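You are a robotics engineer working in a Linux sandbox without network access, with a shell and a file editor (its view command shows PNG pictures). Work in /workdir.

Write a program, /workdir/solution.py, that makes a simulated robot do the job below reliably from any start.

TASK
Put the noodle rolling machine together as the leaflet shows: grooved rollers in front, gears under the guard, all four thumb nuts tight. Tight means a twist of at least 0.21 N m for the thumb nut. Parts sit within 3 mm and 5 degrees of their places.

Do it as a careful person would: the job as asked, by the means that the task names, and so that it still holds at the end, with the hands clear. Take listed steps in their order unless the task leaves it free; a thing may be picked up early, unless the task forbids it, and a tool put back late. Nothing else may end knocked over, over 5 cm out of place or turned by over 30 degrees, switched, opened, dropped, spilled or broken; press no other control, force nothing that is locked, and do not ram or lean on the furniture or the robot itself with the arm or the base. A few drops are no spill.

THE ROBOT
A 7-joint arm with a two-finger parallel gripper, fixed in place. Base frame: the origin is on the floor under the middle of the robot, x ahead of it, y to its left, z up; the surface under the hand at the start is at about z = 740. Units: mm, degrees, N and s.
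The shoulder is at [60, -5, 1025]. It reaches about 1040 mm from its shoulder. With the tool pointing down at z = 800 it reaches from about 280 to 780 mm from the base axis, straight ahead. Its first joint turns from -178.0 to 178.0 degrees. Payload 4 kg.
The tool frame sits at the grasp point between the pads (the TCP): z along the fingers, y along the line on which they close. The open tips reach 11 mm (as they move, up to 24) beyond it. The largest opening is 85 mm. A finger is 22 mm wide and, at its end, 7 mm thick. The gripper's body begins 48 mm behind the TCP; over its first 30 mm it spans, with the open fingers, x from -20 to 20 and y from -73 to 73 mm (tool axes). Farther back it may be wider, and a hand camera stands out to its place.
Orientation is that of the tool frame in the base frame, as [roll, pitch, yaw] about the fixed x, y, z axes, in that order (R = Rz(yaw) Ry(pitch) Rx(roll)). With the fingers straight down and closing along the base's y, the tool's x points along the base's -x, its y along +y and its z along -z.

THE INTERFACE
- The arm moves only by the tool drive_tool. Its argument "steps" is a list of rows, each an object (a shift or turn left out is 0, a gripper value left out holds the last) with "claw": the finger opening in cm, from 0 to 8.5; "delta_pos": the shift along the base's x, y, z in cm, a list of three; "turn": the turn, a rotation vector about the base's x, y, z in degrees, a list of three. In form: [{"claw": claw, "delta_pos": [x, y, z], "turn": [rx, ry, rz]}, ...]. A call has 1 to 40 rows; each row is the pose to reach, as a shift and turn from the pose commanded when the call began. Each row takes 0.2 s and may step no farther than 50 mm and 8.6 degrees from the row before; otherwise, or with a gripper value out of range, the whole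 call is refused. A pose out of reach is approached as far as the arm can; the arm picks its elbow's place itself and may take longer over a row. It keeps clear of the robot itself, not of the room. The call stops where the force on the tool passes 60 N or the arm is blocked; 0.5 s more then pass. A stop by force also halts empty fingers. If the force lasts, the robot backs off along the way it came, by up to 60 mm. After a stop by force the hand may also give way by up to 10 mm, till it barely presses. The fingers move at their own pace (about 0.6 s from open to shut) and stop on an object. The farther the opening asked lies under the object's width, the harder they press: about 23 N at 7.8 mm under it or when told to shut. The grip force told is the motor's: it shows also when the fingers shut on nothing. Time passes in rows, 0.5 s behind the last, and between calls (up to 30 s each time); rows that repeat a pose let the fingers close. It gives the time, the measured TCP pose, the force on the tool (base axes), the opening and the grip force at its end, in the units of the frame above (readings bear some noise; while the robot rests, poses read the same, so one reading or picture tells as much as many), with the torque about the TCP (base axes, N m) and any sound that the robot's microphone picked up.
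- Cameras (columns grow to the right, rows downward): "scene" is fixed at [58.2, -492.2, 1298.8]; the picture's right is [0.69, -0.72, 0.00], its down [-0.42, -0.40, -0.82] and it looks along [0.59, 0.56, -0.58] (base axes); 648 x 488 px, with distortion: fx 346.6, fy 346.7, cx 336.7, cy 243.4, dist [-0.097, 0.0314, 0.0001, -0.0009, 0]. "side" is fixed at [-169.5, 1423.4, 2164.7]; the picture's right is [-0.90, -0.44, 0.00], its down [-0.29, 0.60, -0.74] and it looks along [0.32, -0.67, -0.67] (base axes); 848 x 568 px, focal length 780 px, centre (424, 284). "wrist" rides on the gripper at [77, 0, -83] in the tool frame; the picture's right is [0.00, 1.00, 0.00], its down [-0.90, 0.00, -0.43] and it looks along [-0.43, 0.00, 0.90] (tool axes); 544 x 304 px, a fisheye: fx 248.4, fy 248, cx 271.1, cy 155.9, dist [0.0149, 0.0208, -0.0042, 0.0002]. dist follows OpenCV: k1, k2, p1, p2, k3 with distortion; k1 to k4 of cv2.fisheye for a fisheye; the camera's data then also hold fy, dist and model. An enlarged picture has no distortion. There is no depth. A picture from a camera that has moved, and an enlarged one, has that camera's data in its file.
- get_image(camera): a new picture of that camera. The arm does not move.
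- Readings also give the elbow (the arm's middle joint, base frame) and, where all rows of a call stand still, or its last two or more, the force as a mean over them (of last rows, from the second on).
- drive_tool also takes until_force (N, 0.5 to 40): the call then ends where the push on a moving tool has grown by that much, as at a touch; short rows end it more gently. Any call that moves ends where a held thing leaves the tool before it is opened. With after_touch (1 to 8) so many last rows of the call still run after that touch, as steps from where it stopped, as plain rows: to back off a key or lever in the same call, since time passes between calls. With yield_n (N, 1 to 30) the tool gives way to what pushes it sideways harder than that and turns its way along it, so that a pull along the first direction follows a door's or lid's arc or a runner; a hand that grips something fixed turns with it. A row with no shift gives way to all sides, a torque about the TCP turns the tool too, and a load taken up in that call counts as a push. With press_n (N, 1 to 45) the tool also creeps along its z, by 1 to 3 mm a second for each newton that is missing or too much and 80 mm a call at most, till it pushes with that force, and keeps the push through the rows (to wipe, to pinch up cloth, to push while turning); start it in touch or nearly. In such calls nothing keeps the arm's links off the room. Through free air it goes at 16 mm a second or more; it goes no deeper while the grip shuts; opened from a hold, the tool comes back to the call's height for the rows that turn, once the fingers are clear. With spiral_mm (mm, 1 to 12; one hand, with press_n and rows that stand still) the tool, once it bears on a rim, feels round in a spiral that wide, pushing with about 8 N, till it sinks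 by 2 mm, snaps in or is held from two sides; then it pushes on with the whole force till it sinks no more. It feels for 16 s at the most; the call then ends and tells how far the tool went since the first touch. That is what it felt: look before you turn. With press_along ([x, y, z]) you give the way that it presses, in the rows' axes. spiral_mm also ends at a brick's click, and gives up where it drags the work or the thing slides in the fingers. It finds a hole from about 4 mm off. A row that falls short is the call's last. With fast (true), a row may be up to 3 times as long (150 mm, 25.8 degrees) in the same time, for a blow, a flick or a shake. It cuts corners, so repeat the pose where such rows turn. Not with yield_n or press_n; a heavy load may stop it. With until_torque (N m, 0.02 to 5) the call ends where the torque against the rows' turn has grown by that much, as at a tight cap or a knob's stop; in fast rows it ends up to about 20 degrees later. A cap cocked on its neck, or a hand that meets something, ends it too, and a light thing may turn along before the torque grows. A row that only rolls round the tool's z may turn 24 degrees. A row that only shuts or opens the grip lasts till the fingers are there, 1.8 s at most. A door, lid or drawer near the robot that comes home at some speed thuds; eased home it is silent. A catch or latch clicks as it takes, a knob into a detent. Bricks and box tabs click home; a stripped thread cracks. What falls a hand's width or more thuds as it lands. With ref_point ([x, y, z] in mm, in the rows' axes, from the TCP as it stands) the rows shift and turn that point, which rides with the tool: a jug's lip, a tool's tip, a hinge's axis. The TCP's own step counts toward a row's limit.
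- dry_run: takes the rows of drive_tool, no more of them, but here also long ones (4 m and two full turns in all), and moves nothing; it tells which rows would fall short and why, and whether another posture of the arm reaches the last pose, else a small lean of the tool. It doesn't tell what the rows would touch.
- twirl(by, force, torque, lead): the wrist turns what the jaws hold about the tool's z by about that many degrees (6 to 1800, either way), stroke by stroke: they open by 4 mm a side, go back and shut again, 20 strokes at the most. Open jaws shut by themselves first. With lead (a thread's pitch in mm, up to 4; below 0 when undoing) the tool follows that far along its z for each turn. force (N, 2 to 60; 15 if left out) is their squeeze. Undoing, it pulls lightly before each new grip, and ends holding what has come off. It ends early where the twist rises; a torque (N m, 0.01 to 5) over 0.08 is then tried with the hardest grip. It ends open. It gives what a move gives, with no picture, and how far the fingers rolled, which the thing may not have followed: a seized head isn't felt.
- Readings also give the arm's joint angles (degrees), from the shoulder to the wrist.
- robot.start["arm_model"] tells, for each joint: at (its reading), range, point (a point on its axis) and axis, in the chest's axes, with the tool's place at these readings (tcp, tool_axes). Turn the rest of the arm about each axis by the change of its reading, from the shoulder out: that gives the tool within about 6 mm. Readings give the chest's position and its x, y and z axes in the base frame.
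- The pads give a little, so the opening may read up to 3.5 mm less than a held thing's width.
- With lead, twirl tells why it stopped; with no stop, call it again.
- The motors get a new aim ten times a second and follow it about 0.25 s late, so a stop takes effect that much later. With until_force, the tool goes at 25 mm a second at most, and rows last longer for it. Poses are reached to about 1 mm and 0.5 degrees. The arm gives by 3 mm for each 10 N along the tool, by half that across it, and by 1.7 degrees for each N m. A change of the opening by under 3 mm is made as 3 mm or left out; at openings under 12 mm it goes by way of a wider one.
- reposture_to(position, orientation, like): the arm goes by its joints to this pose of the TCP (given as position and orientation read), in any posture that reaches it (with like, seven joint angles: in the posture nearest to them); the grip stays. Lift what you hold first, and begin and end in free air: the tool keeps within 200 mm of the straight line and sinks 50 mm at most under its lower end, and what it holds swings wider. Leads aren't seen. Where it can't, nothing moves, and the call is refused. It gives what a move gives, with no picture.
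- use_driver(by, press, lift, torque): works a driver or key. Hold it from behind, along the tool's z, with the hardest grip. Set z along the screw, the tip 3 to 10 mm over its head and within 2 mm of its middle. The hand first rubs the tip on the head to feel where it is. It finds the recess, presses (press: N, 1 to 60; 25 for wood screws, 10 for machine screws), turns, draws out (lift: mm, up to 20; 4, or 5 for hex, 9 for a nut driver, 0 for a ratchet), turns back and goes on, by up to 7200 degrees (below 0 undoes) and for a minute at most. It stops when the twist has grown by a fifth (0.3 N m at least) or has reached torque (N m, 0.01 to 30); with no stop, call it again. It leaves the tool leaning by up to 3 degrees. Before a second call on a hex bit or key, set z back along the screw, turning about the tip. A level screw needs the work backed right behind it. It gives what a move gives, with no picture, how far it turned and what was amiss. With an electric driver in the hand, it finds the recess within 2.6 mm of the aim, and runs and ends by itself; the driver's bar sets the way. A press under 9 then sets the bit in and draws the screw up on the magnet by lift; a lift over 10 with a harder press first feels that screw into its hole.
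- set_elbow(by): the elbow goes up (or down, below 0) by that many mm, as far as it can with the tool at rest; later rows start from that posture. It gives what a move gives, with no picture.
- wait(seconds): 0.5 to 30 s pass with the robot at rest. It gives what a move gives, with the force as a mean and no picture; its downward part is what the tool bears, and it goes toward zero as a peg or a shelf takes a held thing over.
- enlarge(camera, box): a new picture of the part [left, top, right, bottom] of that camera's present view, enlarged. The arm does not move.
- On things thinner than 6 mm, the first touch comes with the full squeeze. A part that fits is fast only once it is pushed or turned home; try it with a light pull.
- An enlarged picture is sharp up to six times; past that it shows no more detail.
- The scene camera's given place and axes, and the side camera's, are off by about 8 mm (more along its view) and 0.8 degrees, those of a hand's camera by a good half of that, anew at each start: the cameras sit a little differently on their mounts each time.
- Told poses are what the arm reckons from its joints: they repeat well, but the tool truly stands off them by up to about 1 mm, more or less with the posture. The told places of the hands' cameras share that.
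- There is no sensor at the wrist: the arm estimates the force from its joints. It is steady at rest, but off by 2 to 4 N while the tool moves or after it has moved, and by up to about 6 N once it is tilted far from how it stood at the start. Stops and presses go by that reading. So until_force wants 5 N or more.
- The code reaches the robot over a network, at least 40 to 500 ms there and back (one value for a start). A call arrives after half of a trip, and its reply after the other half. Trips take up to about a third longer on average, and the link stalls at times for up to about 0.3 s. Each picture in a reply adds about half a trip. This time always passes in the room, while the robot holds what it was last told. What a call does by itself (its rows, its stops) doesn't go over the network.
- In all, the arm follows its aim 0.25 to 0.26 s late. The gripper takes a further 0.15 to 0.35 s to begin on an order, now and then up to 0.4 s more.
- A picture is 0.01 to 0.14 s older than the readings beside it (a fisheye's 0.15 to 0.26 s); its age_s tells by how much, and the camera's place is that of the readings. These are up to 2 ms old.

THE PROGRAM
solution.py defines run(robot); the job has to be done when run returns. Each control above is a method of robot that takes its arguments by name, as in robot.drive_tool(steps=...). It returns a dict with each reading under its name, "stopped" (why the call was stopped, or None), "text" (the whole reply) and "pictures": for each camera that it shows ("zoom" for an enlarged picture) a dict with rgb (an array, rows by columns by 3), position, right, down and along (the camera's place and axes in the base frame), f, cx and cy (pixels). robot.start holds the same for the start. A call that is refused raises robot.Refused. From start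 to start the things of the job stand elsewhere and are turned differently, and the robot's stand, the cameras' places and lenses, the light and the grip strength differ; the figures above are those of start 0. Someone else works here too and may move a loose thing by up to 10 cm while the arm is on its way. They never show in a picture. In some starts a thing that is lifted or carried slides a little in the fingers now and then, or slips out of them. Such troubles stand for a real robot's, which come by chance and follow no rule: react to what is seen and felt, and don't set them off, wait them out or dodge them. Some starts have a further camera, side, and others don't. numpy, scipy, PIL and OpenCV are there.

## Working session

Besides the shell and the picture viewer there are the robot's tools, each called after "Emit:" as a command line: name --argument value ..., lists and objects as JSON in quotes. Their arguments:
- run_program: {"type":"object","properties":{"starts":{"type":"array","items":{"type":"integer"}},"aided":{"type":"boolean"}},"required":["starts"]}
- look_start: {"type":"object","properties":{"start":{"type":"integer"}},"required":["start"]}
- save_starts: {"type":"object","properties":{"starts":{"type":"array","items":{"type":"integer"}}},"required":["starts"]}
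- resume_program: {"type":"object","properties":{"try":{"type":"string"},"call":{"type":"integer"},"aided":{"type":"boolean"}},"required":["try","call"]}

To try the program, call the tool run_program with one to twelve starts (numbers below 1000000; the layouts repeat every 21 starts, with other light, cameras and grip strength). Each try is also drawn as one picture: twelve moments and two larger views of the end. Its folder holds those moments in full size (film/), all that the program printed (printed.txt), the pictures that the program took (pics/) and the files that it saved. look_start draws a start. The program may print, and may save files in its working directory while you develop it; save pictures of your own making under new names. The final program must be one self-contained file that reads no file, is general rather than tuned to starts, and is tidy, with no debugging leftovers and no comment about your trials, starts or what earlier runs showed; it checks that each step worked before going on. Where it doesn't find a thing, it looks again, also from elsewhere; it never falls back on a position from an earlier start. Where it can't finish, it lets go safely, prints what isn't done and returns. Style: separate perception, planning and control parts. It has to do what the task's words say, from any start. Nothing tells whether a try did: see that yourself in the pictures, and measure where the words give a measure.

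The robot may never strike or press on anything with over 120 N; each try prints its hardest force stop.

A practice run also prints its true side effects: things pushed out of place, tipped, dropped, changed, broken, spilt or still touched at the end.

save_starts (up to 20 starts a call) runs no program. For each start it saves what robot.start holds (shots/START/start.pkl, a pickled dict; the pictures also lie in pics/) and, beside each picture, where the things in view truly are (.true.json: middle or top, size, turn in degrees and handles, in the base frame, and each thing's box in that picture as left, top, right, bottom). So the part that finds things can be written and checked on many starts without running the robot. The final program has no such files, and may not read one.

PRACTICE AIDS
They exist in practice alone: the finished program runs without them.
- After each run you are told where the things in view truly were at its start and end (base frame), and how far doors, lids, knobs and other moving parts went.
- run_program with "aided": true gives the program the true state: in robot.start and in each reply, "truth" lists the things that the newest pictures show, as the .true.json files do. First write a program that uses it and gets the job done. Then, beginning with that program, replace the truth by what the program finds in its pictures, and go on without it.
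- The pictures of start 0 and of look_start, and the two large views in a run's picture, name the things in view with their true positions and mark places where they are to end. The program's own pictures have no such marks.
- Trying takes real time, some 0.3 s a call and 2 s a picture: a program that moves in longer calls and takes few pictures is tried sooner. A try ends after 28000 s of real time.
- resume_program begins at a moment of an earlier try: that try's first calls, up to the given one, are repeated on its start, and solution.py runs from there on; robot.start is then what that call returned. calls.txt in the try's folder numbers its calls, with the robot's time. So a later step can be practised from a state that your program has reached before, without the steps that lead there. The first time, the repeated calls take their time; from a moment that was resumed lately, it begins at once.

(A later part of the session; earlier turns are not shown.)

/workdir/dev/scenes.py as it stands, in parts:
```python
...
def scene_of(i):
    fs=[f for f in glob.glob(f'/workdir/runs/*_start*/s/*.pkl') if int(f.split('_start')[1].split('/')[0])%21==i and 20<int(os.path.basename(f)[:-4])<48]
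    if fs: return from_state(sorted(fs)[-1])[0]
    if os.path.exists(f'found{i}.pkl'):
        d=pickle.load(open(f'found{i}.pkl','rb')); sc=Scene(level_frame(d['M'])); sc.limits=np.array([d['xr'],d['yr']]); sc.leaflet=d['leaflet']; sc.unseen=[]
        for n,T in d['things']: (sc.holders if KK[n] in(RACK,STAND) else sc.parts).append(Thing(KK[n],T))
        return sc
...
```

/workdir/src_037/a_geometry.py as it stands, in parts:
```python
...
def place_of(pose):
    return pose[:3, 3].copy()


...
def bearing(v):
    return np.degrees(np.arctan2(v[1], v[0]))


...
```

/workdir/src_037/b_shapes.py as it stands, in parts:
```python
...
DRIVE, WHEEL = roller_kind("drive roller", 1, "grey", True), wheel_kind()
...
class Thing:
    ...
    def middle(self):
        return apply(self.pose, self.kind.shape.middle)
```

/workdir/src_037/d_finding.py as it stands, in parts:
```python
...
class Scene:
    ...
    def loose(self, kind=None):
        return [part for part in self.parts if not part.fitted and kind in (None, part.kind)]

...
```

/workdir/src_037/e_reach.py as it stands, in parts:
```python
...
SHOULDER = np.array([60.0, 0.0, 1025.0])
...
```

Emit:
run_program --starts '[20,21,22,24,25,27,28]' --aided false

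```text
start 20: the program ran to its end; ended at 1601 s after 619 calls; force stops 0; side effects: nm feed on the floor; picture: runs/037_start20/film.png
truly, at the start (base frame, mm): side frame middle [650.0, 42.0, 787.0], turned -56.0 degrees; clamp bar middle [355.0, 16.0, 746.0], turned 0.0 degrees; side frame middle [655.0, -96.0, 787.0], turned -81.0 degrees; clamp bar middle [405.0, -11.0, 746.0], turned 3.0 degrees; grooved roller middle [420.0, 488.0, 764.0], turned -90.0 degrees; grooved roller middle [482.0, 487.0, 764.0], turned -90.0 degrees; smooth roller middle [544.0, 487.0, 764.0], turned -90.0 degrees; drive roller middle [606.0, 502.0, 764.0], turned -90.0 degrees; bearing block middle [637.0, 353.0, 751.0], turned 80.0 degrees; bearing block middle [545.0, -218.0, 751.0], turned -68.0 degrees; bearing block middle [624.0, -224.0, 751.0], turned 21.0 degrees; bearing block middle [494.0, -312.0, 751.0], turned 69.0 degrees; gear guard middle [611.0, -168.0, 786.0], turned 93.0 degrees; feed table middle [733.0, 567.0, 771.0], turned -123.0 degrees; hand wheel middle [535.0, 310.0, 782.0], turned 101.0 degrees; thumb nut middle [460.0, -56.0, 747.0], turned -108.0 degrees
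truly, at the end (base frame, mm): side frame middle [550.0, 121.0, 801.0], turned -90.0 degrees; clamp bar middle [550.0, 121.0, 854.0], turned -90.0 degrees; side frame middle [550.0, 279.0, 801.0], turned -90.0 degrees; clamp bar middle [550.0, 279.0, 854.0], turned 90.0 degrees; grooved roller middle [519.0, 196.0, 819.0], turned -90.0 degrees; grooved roller middle [520.0, 196.0, 788.0], turned -90.0 degrees; smooth roller middle [580.0, 196.0, 788.0], turned -90.0 degrees; drive roller middle [581.0, 212.0, 819.0], turned -90.0 degrees; bearing block middle [580.0, 121.0, 836.0], turned 91.0 degrees; bearing block middle [519.0, 121.0, 836.0], turned -90.0 degrees; bearing block middle [519.0, 279.0, 836.0], turned 90.0 degrees; bearing block middle [580.0, 279.0, 836.0], turned 90.0 degrees; gear guard middle [611.0, -168.0, 786.0], turned 93.0 degrees; feed table middle [0.0, -1250.0, 23.0], turned 156.0 degrees; hand wheel middle [541.0, 359.0, 782.0], turned 87.0 degrees; thumb nut middle [616.0, 279.0, 868.0], turned -30.0 degrees
Trying again: the hand wheel slipped out of the fingers.
Trying again: the grasp on the thumb nut failed.
Trying again: the feed table slipped out of the fingers.
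Stopped: a feed table is nowhere to be seen.
Not fitted: feed table, gear guard, hand wheel.

start 21: the program ran to its end; ended at 1572 s after 653 calls; force stops 0; side effects: none; picture: runs/037_start21/film.png
truly, at the start (base frame, mm): side frame middle [635.0, -28.0, 787.0], turned -11.0 degrees; clamp bar middle [347.0, 63.0, 746.0], turned -21.0 degrees; side frame middle [646.0, -184.0, 787.0], turned 87.0 degrees; clamp bar middle [461.0, -146.0, 746.0], turned 86.0 degrees; grooved roller middle [346.0, 389.0, 764.0], turned -107.0 degrees; grooved roller middle [405.0, 370.0, 764.0], turned -107.0 degrees; smooth roller middle [464.0, 352.0, 764.0], turned -107.0 degrees; drive roller middle [528.0, 348.0, 764.0], turned -107.0 degrees; bearing block middle [373.0, -408.0, 751.0], turned 129.0 degrees; bearing block middle [464.0, -305.0, 751.0], turned -123.0 degrees; bearing block middle [314.0, -76.0, 751.0], turned -69.0 degrees; bearing block middle [598.0, -304.0, 751.0], turned -157.0 degrees; gear guard middle [566.0, -238.0, 786.0], turned -90.0 degrees; feed table middle [747.0, 487.0, 771.0], turned -39.0 degrees; hand wheel middle [852.0, 386.0, 782.0], turned -55.0 degrees; thumb nut middle [314.0, -213.0, 747.0], turned -48.0 degrees
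truly, at the end (base frame, mm): side frame middle [500.0, 21.0, 801.0], turned -90.0 degrees; clamp bar middle [500.0, 22.0, 854.0], turned -90.0 degrees; side frame middle [500.0, 179.0, 801.0], turned 90.0 degrees; clamp bar middle [499.0, 179.0, 854.0], turned 89.0 degrees; grooved roller middle [470.0, 96.0, 788.0], turned -90.0 degrees; grooved roller middle [470.0, 96.0, 819.0], turned -90.0 degrees; smooth roller middle [530.0, 96.0, 788.0], turned -90.0 degrees; drive roller middle [531.0, 111.0, 819.0], turned -90.0 degrees; bearing block middle [530.0, 178.0, 836.0], turned 90.0 degrees; bearing block middle [470.0, 21.0, 836.0], turned -89.0 degrees; bearing block middle [531.0, 21.0, 836.0], turned -90.0 degrees; bearing block middle [470.0, 178.0, 836.0], turned -90.0 degrees; gear guard middle [499.0, -9.0, 800.0], turned -90.0 degrees; feed table middle [577.0, 100.0, 785.0], turned -90.0 degrees; hand wheel middle [530.0, 222.0, 819.0], turned -90.0 degrees; thumb nut middle [566.0, 21.0, 868.0], turned 46.0 degrees
Trying again: the hand wheel isn't where it was.
The machine is together.

start 22: the program ran to its end; ended at 1460 s after 631 calls; force stops 0; side effects: none; picture: runs/037_start22/film.png
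truly, at the start (base frame, mm): side frame middle [527.0, -191.0, 787.0], turned -97.0 degrees; clamp bar middle [355.0, -255.0, 746.0], turned 0.0 degrees; side frame middle [651.0, -256.0, 787.0], turned -94.0 degrees; clamp bar middle [397.0, -236.0, 746.0], turned -6.0 degrees; grooved roller middle [352.0, 271.0, 764.0], turned -70.0 degrees; grooved roller middle [410.0, 292.0, 764.0], turned -70.0 degrees; smooth roller middle [468.0, 312.0, 764.0], turned -70.0 degrees; drive roller middle [522.0, 348.0, 764.0], turned -70.0 degrees; bearing block middle [317.0, -276.0, 751.0], turned 175.0 degrees; bearing block middle [614.0, -425.0, 751.0], turned 16.0 degrees; bearing block middle [461.0, -443.0, 751.0], turned 168.0 degrees; bearing block middle [641.0, -74.0, 751.0], turned 147.0 degrees; gear guard middle [769.0, -354.0, 786.0], turned -67.0 degrees; feed table middle [630.0, 389.0, 771.0], turned -92.0 degrees; hand wheel middle [854.0, 370.0, 782.0], turned -72.0 degrees; thumb nut middle [473.0, -357.0, 747.0], turned -63.0 degrees
truly, at the end (base frame, mm): side frame middle [500.0, -79.0, 801.0], turned -90.0 degrees; clamp bar middle [500.0, -79.0, 854.0], turned 90.0 degrees; side frame middle [500.0, 80.0, 801.0], turned -90.0 degrees; clamp bar middle [500.0, 79.0, 854.0], turned -90.0 degrees; grooved roller middle [471.0, -4.0, 819.0], turned -90.0 degrees; grooved roller middle [470.0, -4.0, 788.0], turned -90.0 degrees; smooth roller middle [531.0, -4.0, 788.0], turned -90.0 degrees; drive roller middle [529.0, 12.0, 820.0], turned -90.0 degrees; bearing block middle [530.0, -79.0, 837.0], turned 90.0 degrees; bearing block middle [469.0, -79.0, 836.0], turned 90.0 degrees; bearing block middle [470.0, 79.0, 836.0], turned -90.0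 degrees; bearing block middle [530.0, 80.0, 836.0], turned 90.0 degrees; gear guard middle [499.0, -110.0, 800.0], turned -90.0 degrees; feed table middle [577.0, 0.0, 785.0], turned 90.0 degrees; hand wheel middle [530.0, 122.0, 819.0], turned -90.0 degrees; thumb nut middle [434.0, -79.0, 868.0], turned 20.0 degrees
Trying again: the grasp on the clamp bar failed.
The machine is together.

start 24: the program ran to its end; ended at 1433 s after 599 calls; force stops 0; side effects: none; picture: runs/037_start24/film.png
truly, at the start (base frame, mm): side frame middle [515.0, -100.0, 787.0], turned 55.0 degrees; clamp bar middle [347.0, -250.0, 746.0], turned -175.0 degrees; side frame middle [700.0, -151.0, 787.0], turned -78.0 degrees; clamp bar middle [401.0, 98.0, 746.0], turned 20.0 degrees; grooved roller middle [405.0, 435.0, 764.0], turned -96.0 degrees; grooved roller middle [466.0, 429.0, 764.0], turned -96.0 degrees; smooth roller middle [528.0, 423.0, 764.0], turned -96.0 degrees; drive roller middle [591.0, 432.0, 764.0], turned -96.0 degrees; bearing block middle [512.0, -280.0, 751.0], turned 130.0 degrees; bearing block middle [779.0, -236.0, 751.0], turned 67.0 degrees; bearing block middle [380.0, -34.0, 751.0], turned 122.0 degrees; bearing block middle [562.0, -389.0, 751.0], turned 155.0 degrees; gear guard middle [610.0, -221.0, 786.0], turned -90.0 degrees; feed table middle [806.0, 492.0, 771.0], turned 13.0 degrees; hand wheel middle [395.0, 291.0, 782.0], turned 4.0 degrees; thumb nut middle [398.0, -232.0, 747.0], turned -100.0 degrees
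truly, at the end (base frame, mm): side frame middle [550.0, 229.0, 801.0], turned 90.0 degrees; clamp bar middle [550.0, 229.0, 854.0], turned -90.0 degrees; side frame middle [551.0, 71.0, 801.0], turned -90.0 degrees; clamp bar middle [550.0, 71.0, 854.0], turned 90.0 degrees; grooved roller middle [521.0, 146.0, 819.0], turned -90.0 degrees; grooved roller middle [520.0, 147.0, 788.0], turned -90.0 degrees; smooth roller middle [581.0, 146.0, 788.0], turned -90.0 degrees; drive roller middle [581.0, 161.0, 819.0], turned -90.0 degrees; bearing block middle [581.0, 229.0, 836.0], turned 90.0 degrees; bearing block middle [581.0, 71.0, 836.0], turned 90.0 degrees; bearing block middle [521.0, 72.0, 836.0], turned 89.0 degrees; bearing block middle [520.0, 229.0, 836.0], turned 90.0 degrees; gear guard middle [551.0, 40.0, 800.0], turned -90.0 degrees; feed table middle [627.0, 150.0, 785.0], turned -92.0 degrees; hand wheel middle [581.0, 272.0, 819.0], turned -90.0 degrees; thumb nut middle [484.0, 71.0, 868.0], turned -23.0 degrees
The machine is together.

start 25: the program ran to its end; ended at 2118 s after 761 calls; force stops 0; side effects: none; picture: runs/037_start25/film.png
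truly, at the start (base frame, mm): side frame middle [541.0, 345.0, 787.0], turned -36.0 degrees; clamp bar middle [391.0, 246.0, 746.0], turned -137.0 degrees; side frame middle [621.0, 341.0, 787.0], turned -45.0 degrees; clamp bar middle [452.0, 261.0, 746.0], turned 49.0 degrees; grooved roller middle [25.0, 598.0, 764.0], turned -44.0 degrees; grooved roller middle [67.0, 643.0, 764.0], turned -44.0 degrees; smooth roller middle [110.0, 688.0, 764.0], turned -44.0 degrees; drive roller middle [142.0, 743.0, 764.0], turned -44.0 degrees; bearing block middle [644.0, 214.0, 751.0], turned 54.0 degrees; bearing block middle [627.0, 271.0, 751.0], turned -5.0 degrees; bearing block middle [462.0, 570.0, 751.0], turned 117.0 degrees; bearing block middle [351.0, 222.0, 751.0], turned -11.0 degrees; gear guard middle [718.0, 292.0, 786.0], turned -170.0 degrees; feed table middle [233.0, 866.0, 771.0], turned -160.0 degrees; hand wheel middle [420.0, 611.0, 782.0], turned -126.0 degrees; thumb nut middle [484.0, 166.0, 747.0], turned -50.0 degrees
truly, at the end (base frame, mm): side frame middle [410.0, 439.0, 801.0], turned -45.0 degrees; clamp bar middle [410.0, 440.0, 854.0], turned -45.0 degrees; side frame middle [298.0, 551.0, 801.0], turned -45.0 degrees; clamp bar middle [298.0, 551.0, 854.0], turned 135.0 degrees; grooved roller middle [335.0, 471.0, 819.0], turned -45.0 degrees; grooved roller middle [336.0, 471.0, 788.0], turned -45.0 degrees; smooth roller middle [378.0, 513.0, 788.0], turned -45.0 degrees; drive roller middle [369.0, 523.0, 820.0], turned -45.0 degrees; bearing block middle [320.0, 571.0, 836.0], turned 135.0 degrees; bearing block middle [277.0, 529.0, 836.0], turned -46.0 degrees; bearing block middle [431.0, 459.0, 836.0], turned 135.0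 degrees; bearing block middle [388.0, 418.0, 836.0], turned -44.0 degrees; gear guard middle [431.0, 417.0, 800.0], turned -44.0 degrees; feed table middle [408.0, 550.0, 785.0], turned -46.0 degrees; hand wheel middle [289.0, 603.0, 819.0], turned -45.0 degrees; thumb nut middle [456.0, 486.0, 868.0], turned 77.0 degrees
Trying again: the grasp on the bearing block failed.
Trying again: the gear guard doesn't go in.
The machine is together.

start 27: the program ran to its end; ended at 1595 s after 629 calls; force stops 0; side effects: none; picture: runs/037_start27/film.png
truly, at the start (base frame, mm): side frame middle [446.0, -495.0, 787.0], turned 102.0 degrees; clamp bar middle [188.0, -317.0, 746.0], turned -46.0 degrees; side frame middle [297.0, -513.0, 787.0], turned -128.0 degrees; clamp bar middle [235.0, -406.0, 746.0], turned -56.0 degrees; grooved roller middle [569.0, 19.0, 764.0], turned -137.0 degrees; grooved roller middle [611.0, -27.0, 764.0], turned -137.0 degrees; smooth roller middle [653.0, -73.0, 764.0], turned -137.0 degrees; drive roller middle [706.0, -108.0, 764.0], turned -137.0 degrees; bearing block middle [18.0, -518.0, 751.0], turned -15.0 degrees; bearing block middle [145.0, -571.0, 751.0], turned 70.0 degrees; bearing block middle [328.0, -238.0, 751.0], turned -105.0 degrees; bearing block middle [218.0, -593.0, 751.0], turned 3.0 degrees; gear guard middle [402.0, -691.0, 786.0], turned 121.0 degrees; feed table middle [897.0, -236.0, 771.0], turned 38.0 degrees; hand wheel middle [766.0, -219.0, 786.0], turned -135.0 degrees; thumb nut middle [129.0, -431.0, 747.0], turned -116.0 degrees
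truly, at the end (base frame, mm): side frame middle [439.0, -339.0, 801.0], turned 45.0 degrees; clamp bar middle [439.0, -339.0, 854.0], turned -136.0 degrees; side frame middle [551.0, -227.0, 801.0], turned -135.0 degrees; clamp bar middle [551.0, -227.0, 854.0], turned -135.0 degrees; grooved roller middle [471.0, -265.0, 788.0], turned -135.0 degrees; grooved roller middle [471.0, -264.0, 819.0], turned -135.0 degrees; smooth roller middle [514.0, -307.0, 788.0], turned -135.0 degrees; drive roller middle [524.0, -296.0, 819.0], turned -135.0 degrees; bearing block middle [529.0, -205.0, 836.0], turned 46.0 degrees; bearing block middle [418.0, -317.0, 836.0], turned 45.0 degrees; bearing block middle [460.0, -360.0, 836.0], turned 45.0 degrees; bearing block middle [572.0, -248.0, 836.0], turned 45.0 degrees; gear guard middle [417.0, -360.0, 800.0], turned -135.0 degrees; feed table middle [550.0, -338.0, 785.0], turned 44.0 degrees; hand wheel middle [602.0, -218.0, 819.0], turned -135.0 degrees; thumb nut middle [486.0, -385.0, 868.0], turned -80.0 degrees
The machine is together.

start 28: the program ran to its end; ended at 1547 s after 641 calls; force stops 0; side effects: none; picture: runs/037_start28/film.png
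truly, at the start (base frame, mm): side frame middle [542.0, 424.0, 787.0], turned -22.0 degrees; clamp bar middle [405.0, 196.0, 746.0], turned 36.0 degrees; side frame middle [664.0, 361.0, 787.0], turned -44.0 degrees; clamp bar middle [462.0, 239.0, 746.0], turned 48.0 degrees; grooved roller middle [49.0, 589.0, 764.0], turned -26.0 degrees; grooved roller middle [77.0, 645.0, 764.0], turned -26.0 degrees; smooth roller middle [104.0, 700.0, 764.0], turned -26.0 degrees; drive roller middle [118.0, 763.0, 764.0], turned -26.0 degrees; bearing block middle [154.0, 497.0, 751.0], turned -2.0 degrees; bearing block middle [490.0, 320.0, 751.0], turned -167.0 degrees; bearing block middle [355.0, 323.0, 751.0], turned -148.0 degrees; bearing block middle [697.0, 74.0, 751.0], turned -12.0 degrees; gear guard middle [688.0, 219.0, 786.0], turned -30.0 degrees; feed table middle [307.0, 636.0, 771.0], turned 57.0 degrees; hand wheel middle [345.0, 816.0, 782.0], turned -157.0 degrees; thumb nut middle [574.0, 222.0, 747.0], turned -93.0 degrees
truly, at the end (base frame, mm): side frame middle [298.0, 550.0, 801.0], turned -45.0 degrees; clamp bar middle [409.0, 440.0, 854.0], turned 135.0 degrees; side frame middle [410.0, 439.0, 801.0], turned -45.0 degrees; clamp bar middle [298.0, 551.0, 854.0], turned 135.0 degrees; grooved roller middle [336.0, 471.0, 788.0], turned -45.0 degrees; grooved roller middle [336.0, 470.0, 819.0], turned -45.0 degrees; smooth roller middle [378.0, 514.0, 788.0], turned -45.0 degrees; drive roller middle [366.0, 524.0, 819.0], turned -45.0 degrees; bearing block middle [277.0, 529.0, 836.0], turned -45.0 degrees; bearing block middle [388.0, 418.0, 836.0], turned 135.0 degrees; bearing block middle [431.0, 460.0, 836.0], turned -45.0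 degrees; bearing block middle [319.0, 572.0, 836.0], turned -45.0 degrees; gear guard middle [432.0, 417.0, 800.0], turned -45.0 degrees; feed table middle [408.0, 550.0, 785.0], turned -47.0 degrees; hand wheel middle [288.0, 602.0, 819.0], turned -45.0 degrees; thumb nut middle [251.0, 504.0, 868.0], turned 25.0 degrees
Trying again: the gear guard doesn't go in.
Trying again: no free path.
The machine is together.
```

View /workdir/runs/037_start20/film.png

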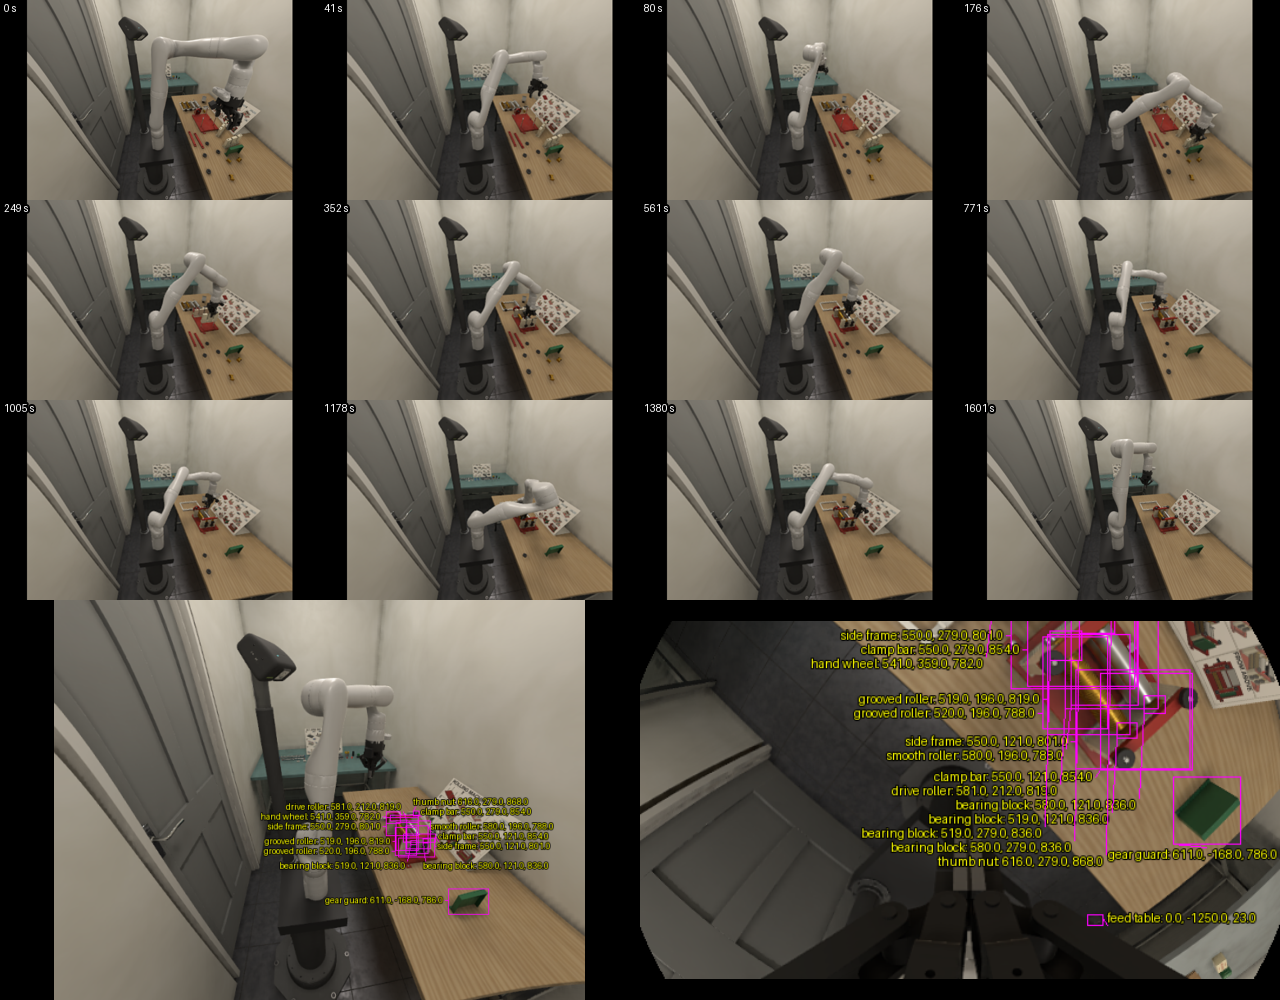

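```bash
cd /workdir/runs/037_start20; ls; ls pics | wc -l; ls pics | tail -70 | tr '\n' ' '; sed -n 505,560p calls.txt | tr '\n' ';'; ls film
```

```text
calls.txt
film
film.png
pics
printed.txt
solution.py
274
553_zoom.json 553_zoom.png 554_zoom.json 554_zoom.png 586_zoom.json 586_zoom.png 589_zoom.json 589_zoom.png 592_zoom.json 592_zoom.png 595_zoom.json 595_zoom.png 598_zoom.json 598_zoom.png 600_zoom.json 600_zoom.png 604_zoom.json 604_zoom.png 614_zoom.json 614_zoom.png 616_zoom.json 616_zoom.png 619_zoom.json 619_zoom.png 621_zoom.json 621_zoom.png 623_zoom.json 623_zoom.png 625_zoom.json 625_zoom.png 628_zoom.json 628_zoom.png 630_zoom.json 630_zoom.png 633_zoom.json 633_zoom.png 635_zoom.json 635_zoom.png 637_zoom.json 637_zoom.png 639_zoom.json 639_zoom.png 641_zoom.json 641_zoom.png 643_zoom.json 643_zoom.png 647_zoom.json 647_zoom.png 650_zoom.json 650_zoom.png 653_zoom.json 653_zoom.png 655_zoom.json 655_zoom.png 658_zoom.json 658_zoom.png 661_zoom.json 661_zoom.png 664_zoom.json 664_zoom.png 666_zoom.json 666_zoom.png 668_zoom.json 668_zoom.png 670_zoom.json 670_zoom.png 672_zoom.json 672_zoom.png 674_zoom.json 674_zoom.png 505 1281.7 s drive_tool;506 1283.8 s drive_tool;507 1286.1 s drive_tool;508 1287.4 s drive_tool;509 1291.7 s drive_tool;510 1296.2 s drive_tool;511 1300.7 s drive_tool;512 1305.1 s drive_tool;513 1309.6 s drive_tool;514 1314.0 s drive_tool;515 1318.4 s drive_tool;516 1322.9 s drive_tool;517 1327.2 s drive_tool;518 1331.6 s drive_tool;519 1336.0 s drive_tool;520 1340.5 s drive_tool;521 1345.1 s drive_tool;522 1349.4 s drive_tool;523 1353.8 s drive_tool;524 1358.3 s drive_tool;525 1362.9 s drive_tool;526 1367.3 s drive_tool;527 1371.6 s drive_tool;528 1376.0 s drive_tool;529 1380.5 s drive_tool;530 1384.8 s drive_tool;531 1385.0 s enlarge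;532 1389.6 s drive_tool;533 1393.9 s drive_tool;534 1394.1 s enlarge;535 1398.8 s drive_tool;536 1403.1 s drive_tool;537 1403.3 s enlarge;538 1408.0 s drive_tool;539 1412.1 s drive_tool;540 1412.3 s enlarge;541 1416.8 s drive_tool;542 1421.1 s drive_tool;543 1421.3 s enlarge;544 1423.2 s drive_tool;545 1423.4 s enlarge;546 1426.5 s drive_tool;547 1430.7 s drive_tool;548 1434.1 s set_elbow;549 1434.3 s enlarge;550 1436.2 s drive_tool;551 1439.2 s drive_tool;552 1440.9 s drive_tool;553 1442.4 s drive_tool;554 1451.7 s drive_tool;555 1453.0 s drive_tool;556 1455.9 s drive_tool;557 1458.2 s set_elbow;558 1458.4 s enlarge;559 1463.3 s drive_tool;560 1463.5 s enlarge;00_0s.png
01_41s.png
02_80s.png
03_176s.png
04_249s.png
05_352s.png
06_561s.png
07_771s.png
08_1005s.png
09_1178s.png
10_1380s.png
11_1601s.png
```

```bash
cd /workdir/runs/037_start20; cat pics/554_zoom.json | head -c 600; echo; grep -n enlarge calls.txt | tail -38 | head -12 | tr '\n' ';'; python - <<'E'
import cv2,numpy as np,json,glob
fs=sorted(glob.glob('pics/*_zoom.png'))[-34:-26]
ims=[]
for f in fs:
    j=json.load(open(f[:-4]+'.json')); print(f,np.round(j['position']),np.round(j['along'],2))
    im=cv2.imread(f); im=cv2.resize(im,(400,400)); cv2.putText(im,f[5:8],(5,20),0,0.7,(0,255,255),2); ims.append(im)
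cv2.imwrite('/workdir/pics/a.png',np.vstack([np.hstack(ims[:4]),np.hstack(ims[4:])]))
E
```

```text
{"position": [683.2, 160.4, 1016.3], "right": [0.4996, -0.8663, -0.0033], "down": [-0.7815, -0.4524, 0.4296], "along": [-0.3737, -0.2121, -0.903], "f": 304.3, "cx": 386.4, "cy": 282.6, "age_s": 0.165}
487:487 1244.3 s enlarge;489:489 1246.3 s enlarge;493:493 1257.0 s enlarge;500:500 1273.3 s enlarge;501:501 1273.6 s enlarge;531:531 1385.0 s enlarge;534:534 1394.1 s enlarge;537:537 1403.3 s enlarge;540:540 1412.3 s enlarge;543:543 1421.3 s enlarge;545:545 1423.4 s enlarge;549:549 1434.3 s enlarge;pics/554_zoom.png [ 683.  160. 1016.] [-0.37 -0.21 -0.9 ]
pics/586_zoom.png [592. 194. 971.] [ 0.14 -0.41 -0.9 ]
pics/589_zoom.png [592. 194. 971.] [ 0.14 -0.4  -0.9 ]
pics/592_zoom.png [592. 194. 971.] [ 0.14 -0.41 -0.9 ]
pics/595_zoom.png [592. 194. 971.] [ 0.14 -0.4  -0.9 ]
pics/598_zoom.png [592. 194. 971.] [ 0.13 -0.41 -0.9 ]
pics/600_zoom.png [ 592.  195. 1031.] [ 0.13 -0.41 -0.9 ]
pics/604_zoom.png [694. 507. 968.] [ 0.18  0.28 -0.94]
```

View /workdir/pics/a.png

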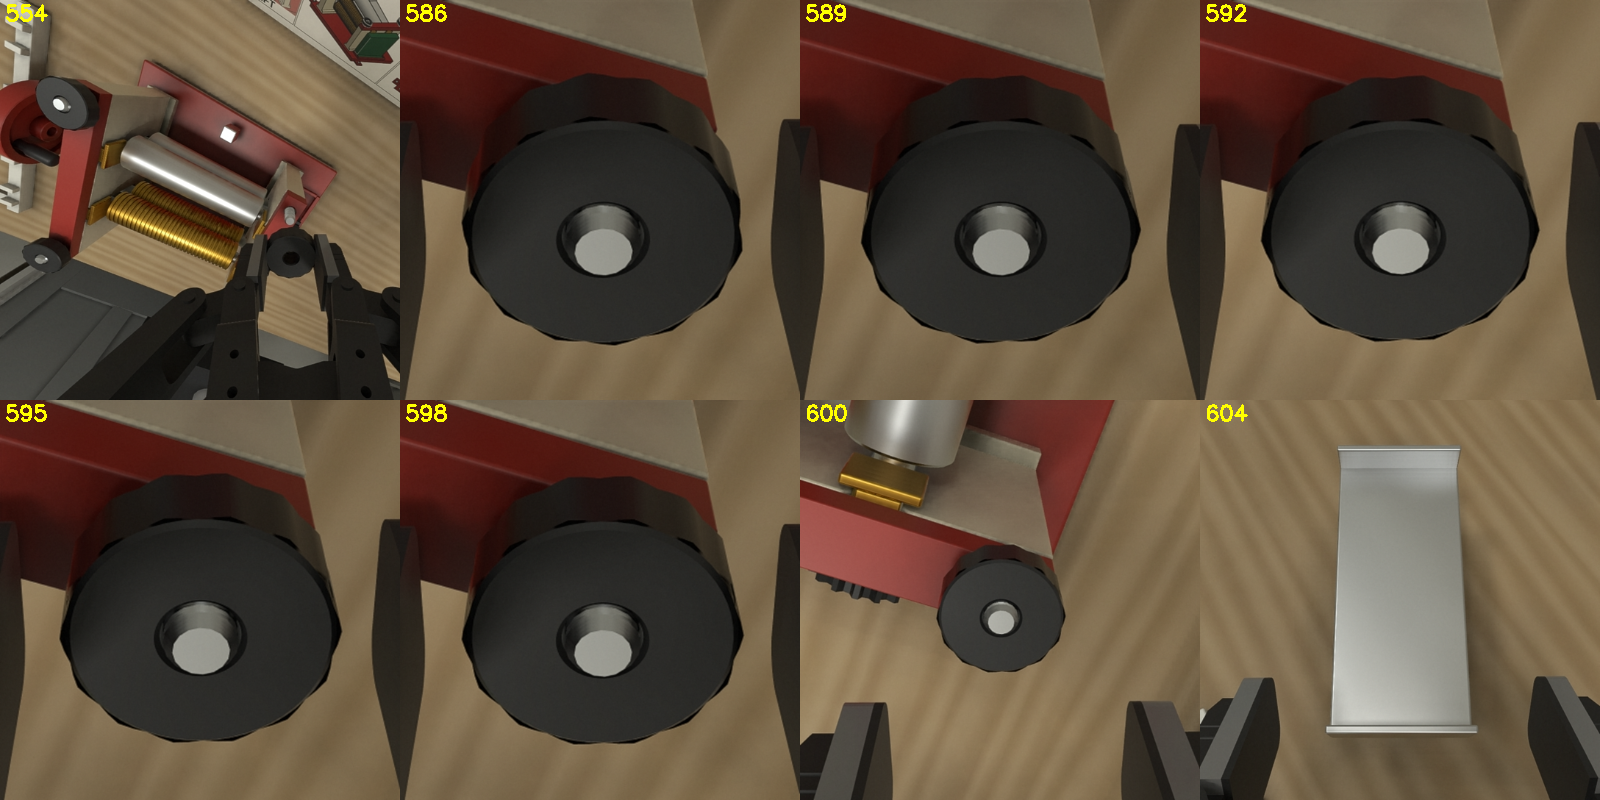

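```bash
cd /workdir/runs/037_start20; python - <<'E'
import cv2,numpy as np,json,glob
fs=sorted(glob.glob('pics/*_zoom.png'))[-26:-18]
ims=[]
for f in fs:
    j=json.load(open(f[:-4]+'.json')); p=np.array(j['position']); a=np.array(j['along']); print(f,np.round(p),np.round(p+a*(740-p[2])/a[2]))
    im=cv2.imread(f); im=cv2.resize(im,(400,340)); cv2.putText(im,f[5:8],(5,20),0,0.7,(0,255,255),2); ims.append(im)
cv2.imwrite('/workdir/pics/a.png',np.vstack([np.hstack(ims[:4]),np.hstack(ims[4:])]))
E
cat /workdir/dev/scenes.py | head -60
```

```text
pics/614_zoom.png [ 445. -414. 1102.] [ 466. -267.  740.]
pics/616_zoom.png [ 553. -286. 1101.] [ 413. -342.  740.]
pics/619_zoom.png [ 660. -352. 1112.] [ 657. -268.  740.]
pics/621_zoom.png [ 691. -304. 1113.] [ 620. -348.  740.]
pics/623_zoom.png [ 482. -213. 1101.] [447. -71. 740.]
pics/625_zoom.png [ 535.  -55. 1101.] [ 424. -159.  740.]
pics/628_zoom.png [ 359. -411. 1102.] [ 395. -269.  740.]
pics/630_zoom.png [ 480. -296. 1102.] [ 335. -335.  740.]
from lib import *
KK={k.name:k for k in PARTS+[RACK,STAND]}
def from_state(f):
    d=pickle.load(open(f,'rb')); sc=Scene(d['machine']); sc.limits,sc.leaflet,sc.unseen=d['limits'],d['leaflet'],[]
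    sc.parts=[Thing(KK[n],p,ft) for n,p,ft in d['parts']]; sc.holders=[Thing(KK[n],p) for n,p,ft in d['holders']]
    seats=seats_of_leaflet()
    for s,i in zip(seats,d['seats']): s.part=None if i is None else sc.parts[i]
    return sc,seats,d
def scene_of(i):
    fs=[f for f in glob.glob(f'/workdir/runs/*_start*/s/*.pkl') if int(f.split('_start')[1].split('/')[0])%21==i and 20<int(os.path.basename(f)[:-4])<48]
    if fs: return from_state(sorted(fs)[-1])[0]
    if os.path.exists(f'found{i}.pkl'):
        d=pickle.load(open(f'found{i}.pkl','rb')); sc=Scene(level_frame(d['M'])); sc.limits=np.array([d['xr'],d['yr']]); sc.leaflet=d['leaflet']; sc.unseen=[]
        for n,T in d['things']: (sc.holders if KK[n] in(RACK,STAND) else sc.parts).append(Thing(KK[n],T))
        return sc
def top(sc,extra=(),s=0.42):
    im=np.full((int(900*s),int(1400*s),3),255,np.uint8); B=inverse(sc.bench)
    px=lambda P:(np.stack([700-apply(B,P)[:,1],500-apply(B,P)[:,0]],1)*s).astype(np.int32)
    for sh,T,c in [(a,b,(0,0,0)) for a,b in sc.bodies()]+[(a,b,(255,0,0)) for a,b in extra]:
        for so in (sh.solids[:1] if sh is LEAFLET else sh.solids): cv2.polylines(im,[cv2.convexHull(px(apply(T,so.wire(10))))],True,c,1)
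    (x0,x1),(y0,y1)=sc.limits; cv2.polylines(im,[px(apply(sc.bench,[(x0,y0,0),(x0,y1,0),(x1,y1,0),(x1,y0,0)]))],True,(0,150,0),1)
    c=px(SHOULDER[None])[0]
    for r in(720,900): cv2.circle(im,tuple(map(int,c)),int(r*s),(0,0,255),1)
    return im
if __name__=='__main__':
    ims=[]
    for i in range(21):
        sc=scene_of(i)
        if sc is None: print(i,'none'); continue
        w=sc.loose(WHEEL)[0]; print(i,len(sc.parts),'wheel bench xy',apply(inverse(sc.bench),place_of(w.pose)),'axis',w.pose[:3,0],'z',w.pose[:3,2],'rel az %.0f'%wrap(bearing(w.pose[:3,0])-bearing(w.middle-SHOULDER)),sc.limits.ravel())
        if i in (0,1,2,7,9,14,17,19,6):
            im=top(sc); cv2.putText(im,str(i),(5,20),0,0.7,(255,0,0),2); ims.append(im)
    mont(ims,'/workdir/pics/a.png',3)
```

View /workdir/pics/a.png

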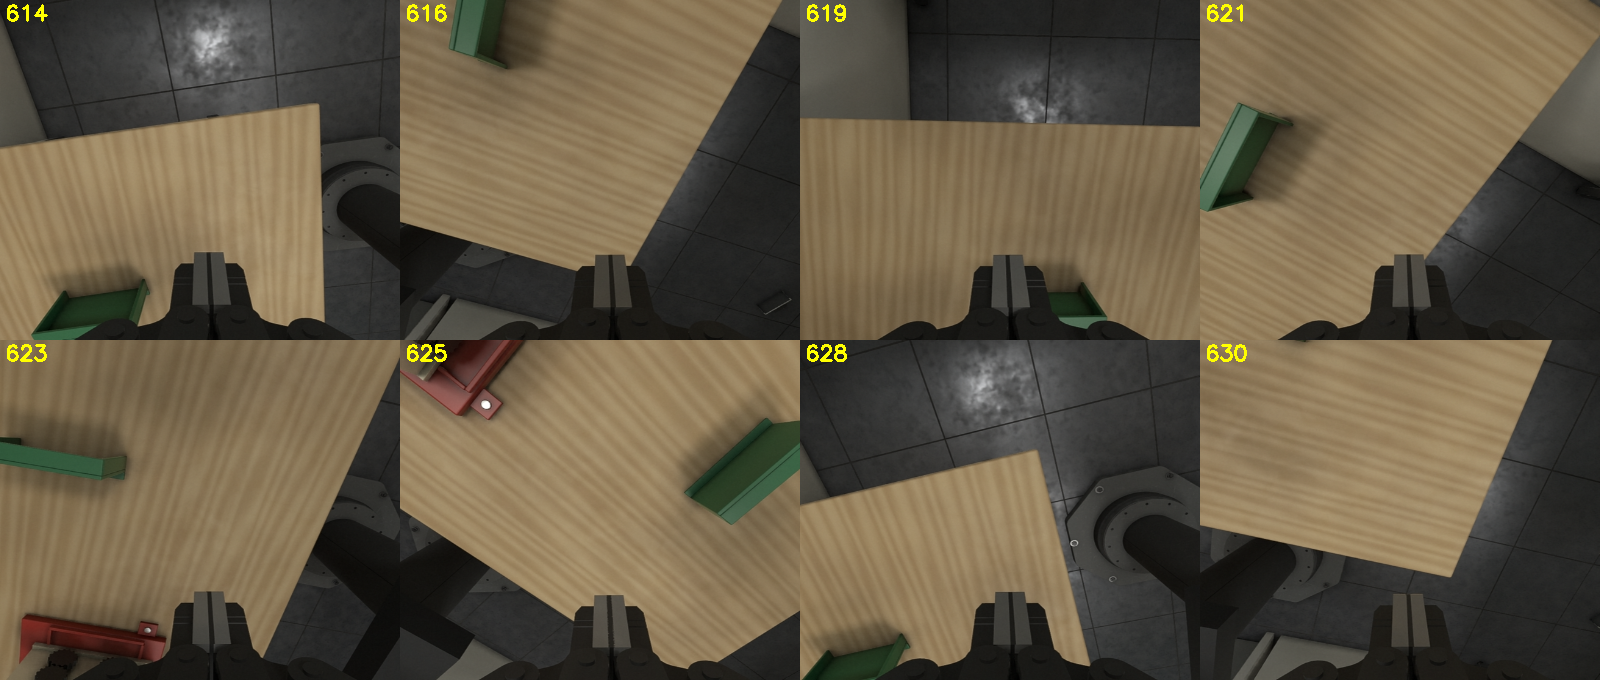

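```bash
cd /workdir/runs; grep -c "doesn't go in" 03[0-6]_start*/log.txt | grep -v ":0"; ls -d *start19 *start40 2>/dev/null; cd ../dev; export OMP_NUM_THREADS=1; cat > t_e.py <<'E'
from t_all import *
sc=scene_of(19)
w=sc.loose(WHEEL)[0]; print(w.pose.round(2), np.linalg.norm(place_of(w.pose)-SHOULDER), bearing(place_of(w.pose)-SHOULDER)); print(sc.machine.round(1), sc.leaflet.round(2))
for p in sc.parts+sc.holders: print(p.kind.name,p.middle.round(), end='; ')
cv2.imwrite('/workdir/pics/a.png',top(sc,s=0.8))
E
timeout 300 python t_e.py; ls ../shots
```

```text
033_start23/log.txt:1
033_start26/log.txt:3
009_start19
[[ -0.45  -0.59   0.67 958.32]
 [ -0.89   0.35  -0.29 418.58]
 [ -0.06  -0.73  -0.68 781.69]
 [  0.     0.     0.     1.  ]] 1020.4843161222011 24.983638589135136
[[  1.    0.    0.  601. ]
 [ -0.    1.    0.  199.5]
 [  0.    0.    1.  754. ]
 [  0.    0.    0.    1. ]] [[  0.88   0.     0.48 794.18]
 [ -0.     1.     0.   188.56]
 [ -0.48  -0.     0.88 742.56]
 [  0.     0.     0.     1.  ]]
gear guard [ 632. -183.  786.]; hand wheel [964. 429. 782.]; clamp bar [ 402. -177.  746.]; clamp bar [421. 175. 746.]; side frame [697.  -2. 787.]; side frame [710. -99. 787.]; grooved roller [529. 504. 764.]; grooved roller [466. 502. 764.]; drive roller [653. 522. 763.]; smooth roller [591. 506. 763.]; feed table [739. 570. 771.]; bearing block [488. 363. 751.]; bearing block [ 449. -319.  751.]; bearing block [ 649. -291.  751.]; bearing block [481. 293. 751.]; thumb nut [ 455. -133.  747.]; thumb nut [ 540. -116.  747.]; thumb nut [ 473. -234.  747.]; thumb nut [ 554. -270.  747.]; roller rack [561. 507. 755.]; wheel stand [746. 424. 750.]; 0
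1
10
11
12
13
14
15
16
17
18
19
2
3
4
5
6
7
8
9
```

View /workdir/pics/a.png

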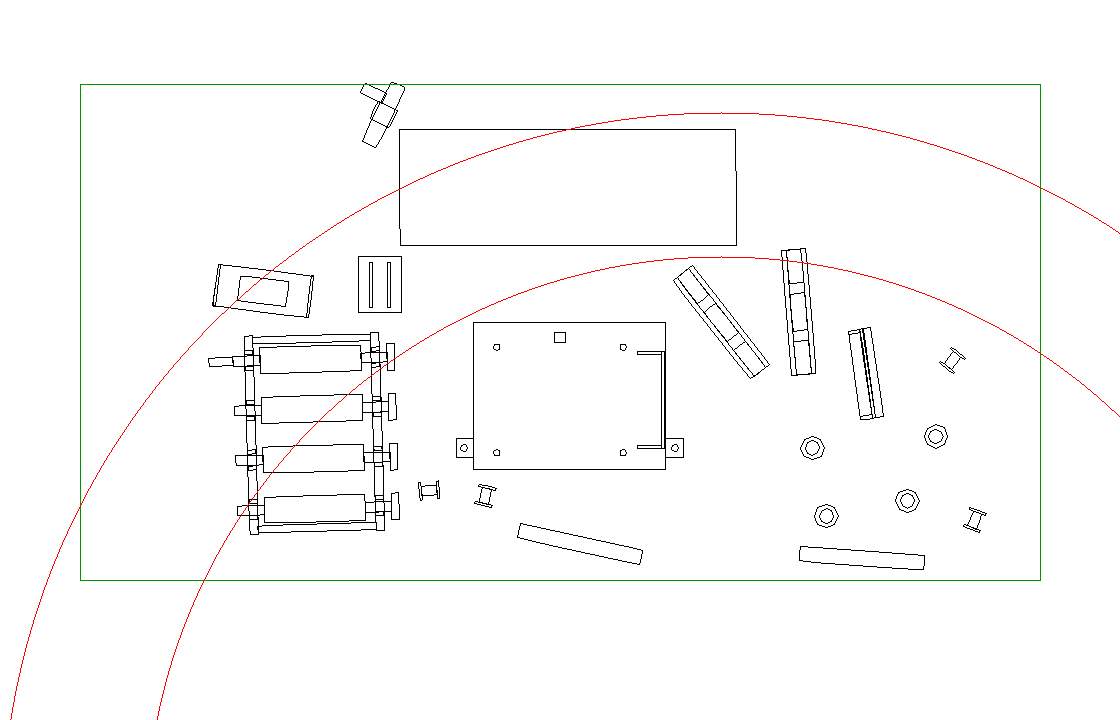

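Emit:
save_starts --starts '[1006,2014,3022]'

```text
shots/1006: start.pkl, pics/000_scene.true.json, pics/000_wrist.true.json, pics/000_side.true.json
shots/2014: start.pkl, pics/000_scene.true.json, pics/000_wrist.true.json, pics/000_side.true.json
shots/3022: start.pkl, pics/000_scene.true.json, pics/000_wrist.true.json, pics/000_side.true.json
```

```bash
cd /workdir; python -c "print([s%21 for s in (1006,2014,3022)])"; for s in 19 1006 2014 3022; do python - <<E
import json,glob
for f in sorted(glob.glob('shots/$s/pics/*.true.json')):
    t=json.load(open(f)); t=t['things'] if isinstance(t,dict) else t
    print($s,f[-22:],[(k['name'],k.get('centre'),k.get('turn')) for k in t if 'wheel' in k['name'] or 'leaf' in k['name']])
E
done
```

```text
[19, 19, 19]
19 cs/000_scene.true.json [('hand wheel', [966.0, 426.0, 782.0], None)]
19 ics/000_side.true.json [('hand wheel', [966.0, 426.0, 782.0], None)]
19 cs/000_wrist.true.json [('hand wheel', [966.0, 426.0, 782.0], None)]
1006 cs/000_scene.true.json [('hand wheel', [966.0, 426.0, 782.0], None)]
1006 ics/000_side.true.json [('hand wheel', [966.0, 426.0, 782.0], None)]
1006 cs/000_wrist.true.json [('hand wheel', [966.0, 426.0, 782.0], None)]
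2014 cs/000_scene.true.json [('hand wheel', [966.0, 426.0, 782.0], None)]
2014 ics/000_side.true.json [('hand wheel', [966.0, 426.0, 782.0], None)]
2014 cs/000_wrist.true.json [('hand wheel', [966.0, 426.0, 782.0], None)]
3022 cs/000_scene.true.json [('hand wheel', [966.0, 426.0, 782.0], None)]
3022 ics/000_side.true.json [('hand wheel', [966.0, 426.0, 782.0], None)]
3022 cs/000_wrist.true.json [('hand wheel', [966.0, 426.0, 782.0], None)]
```

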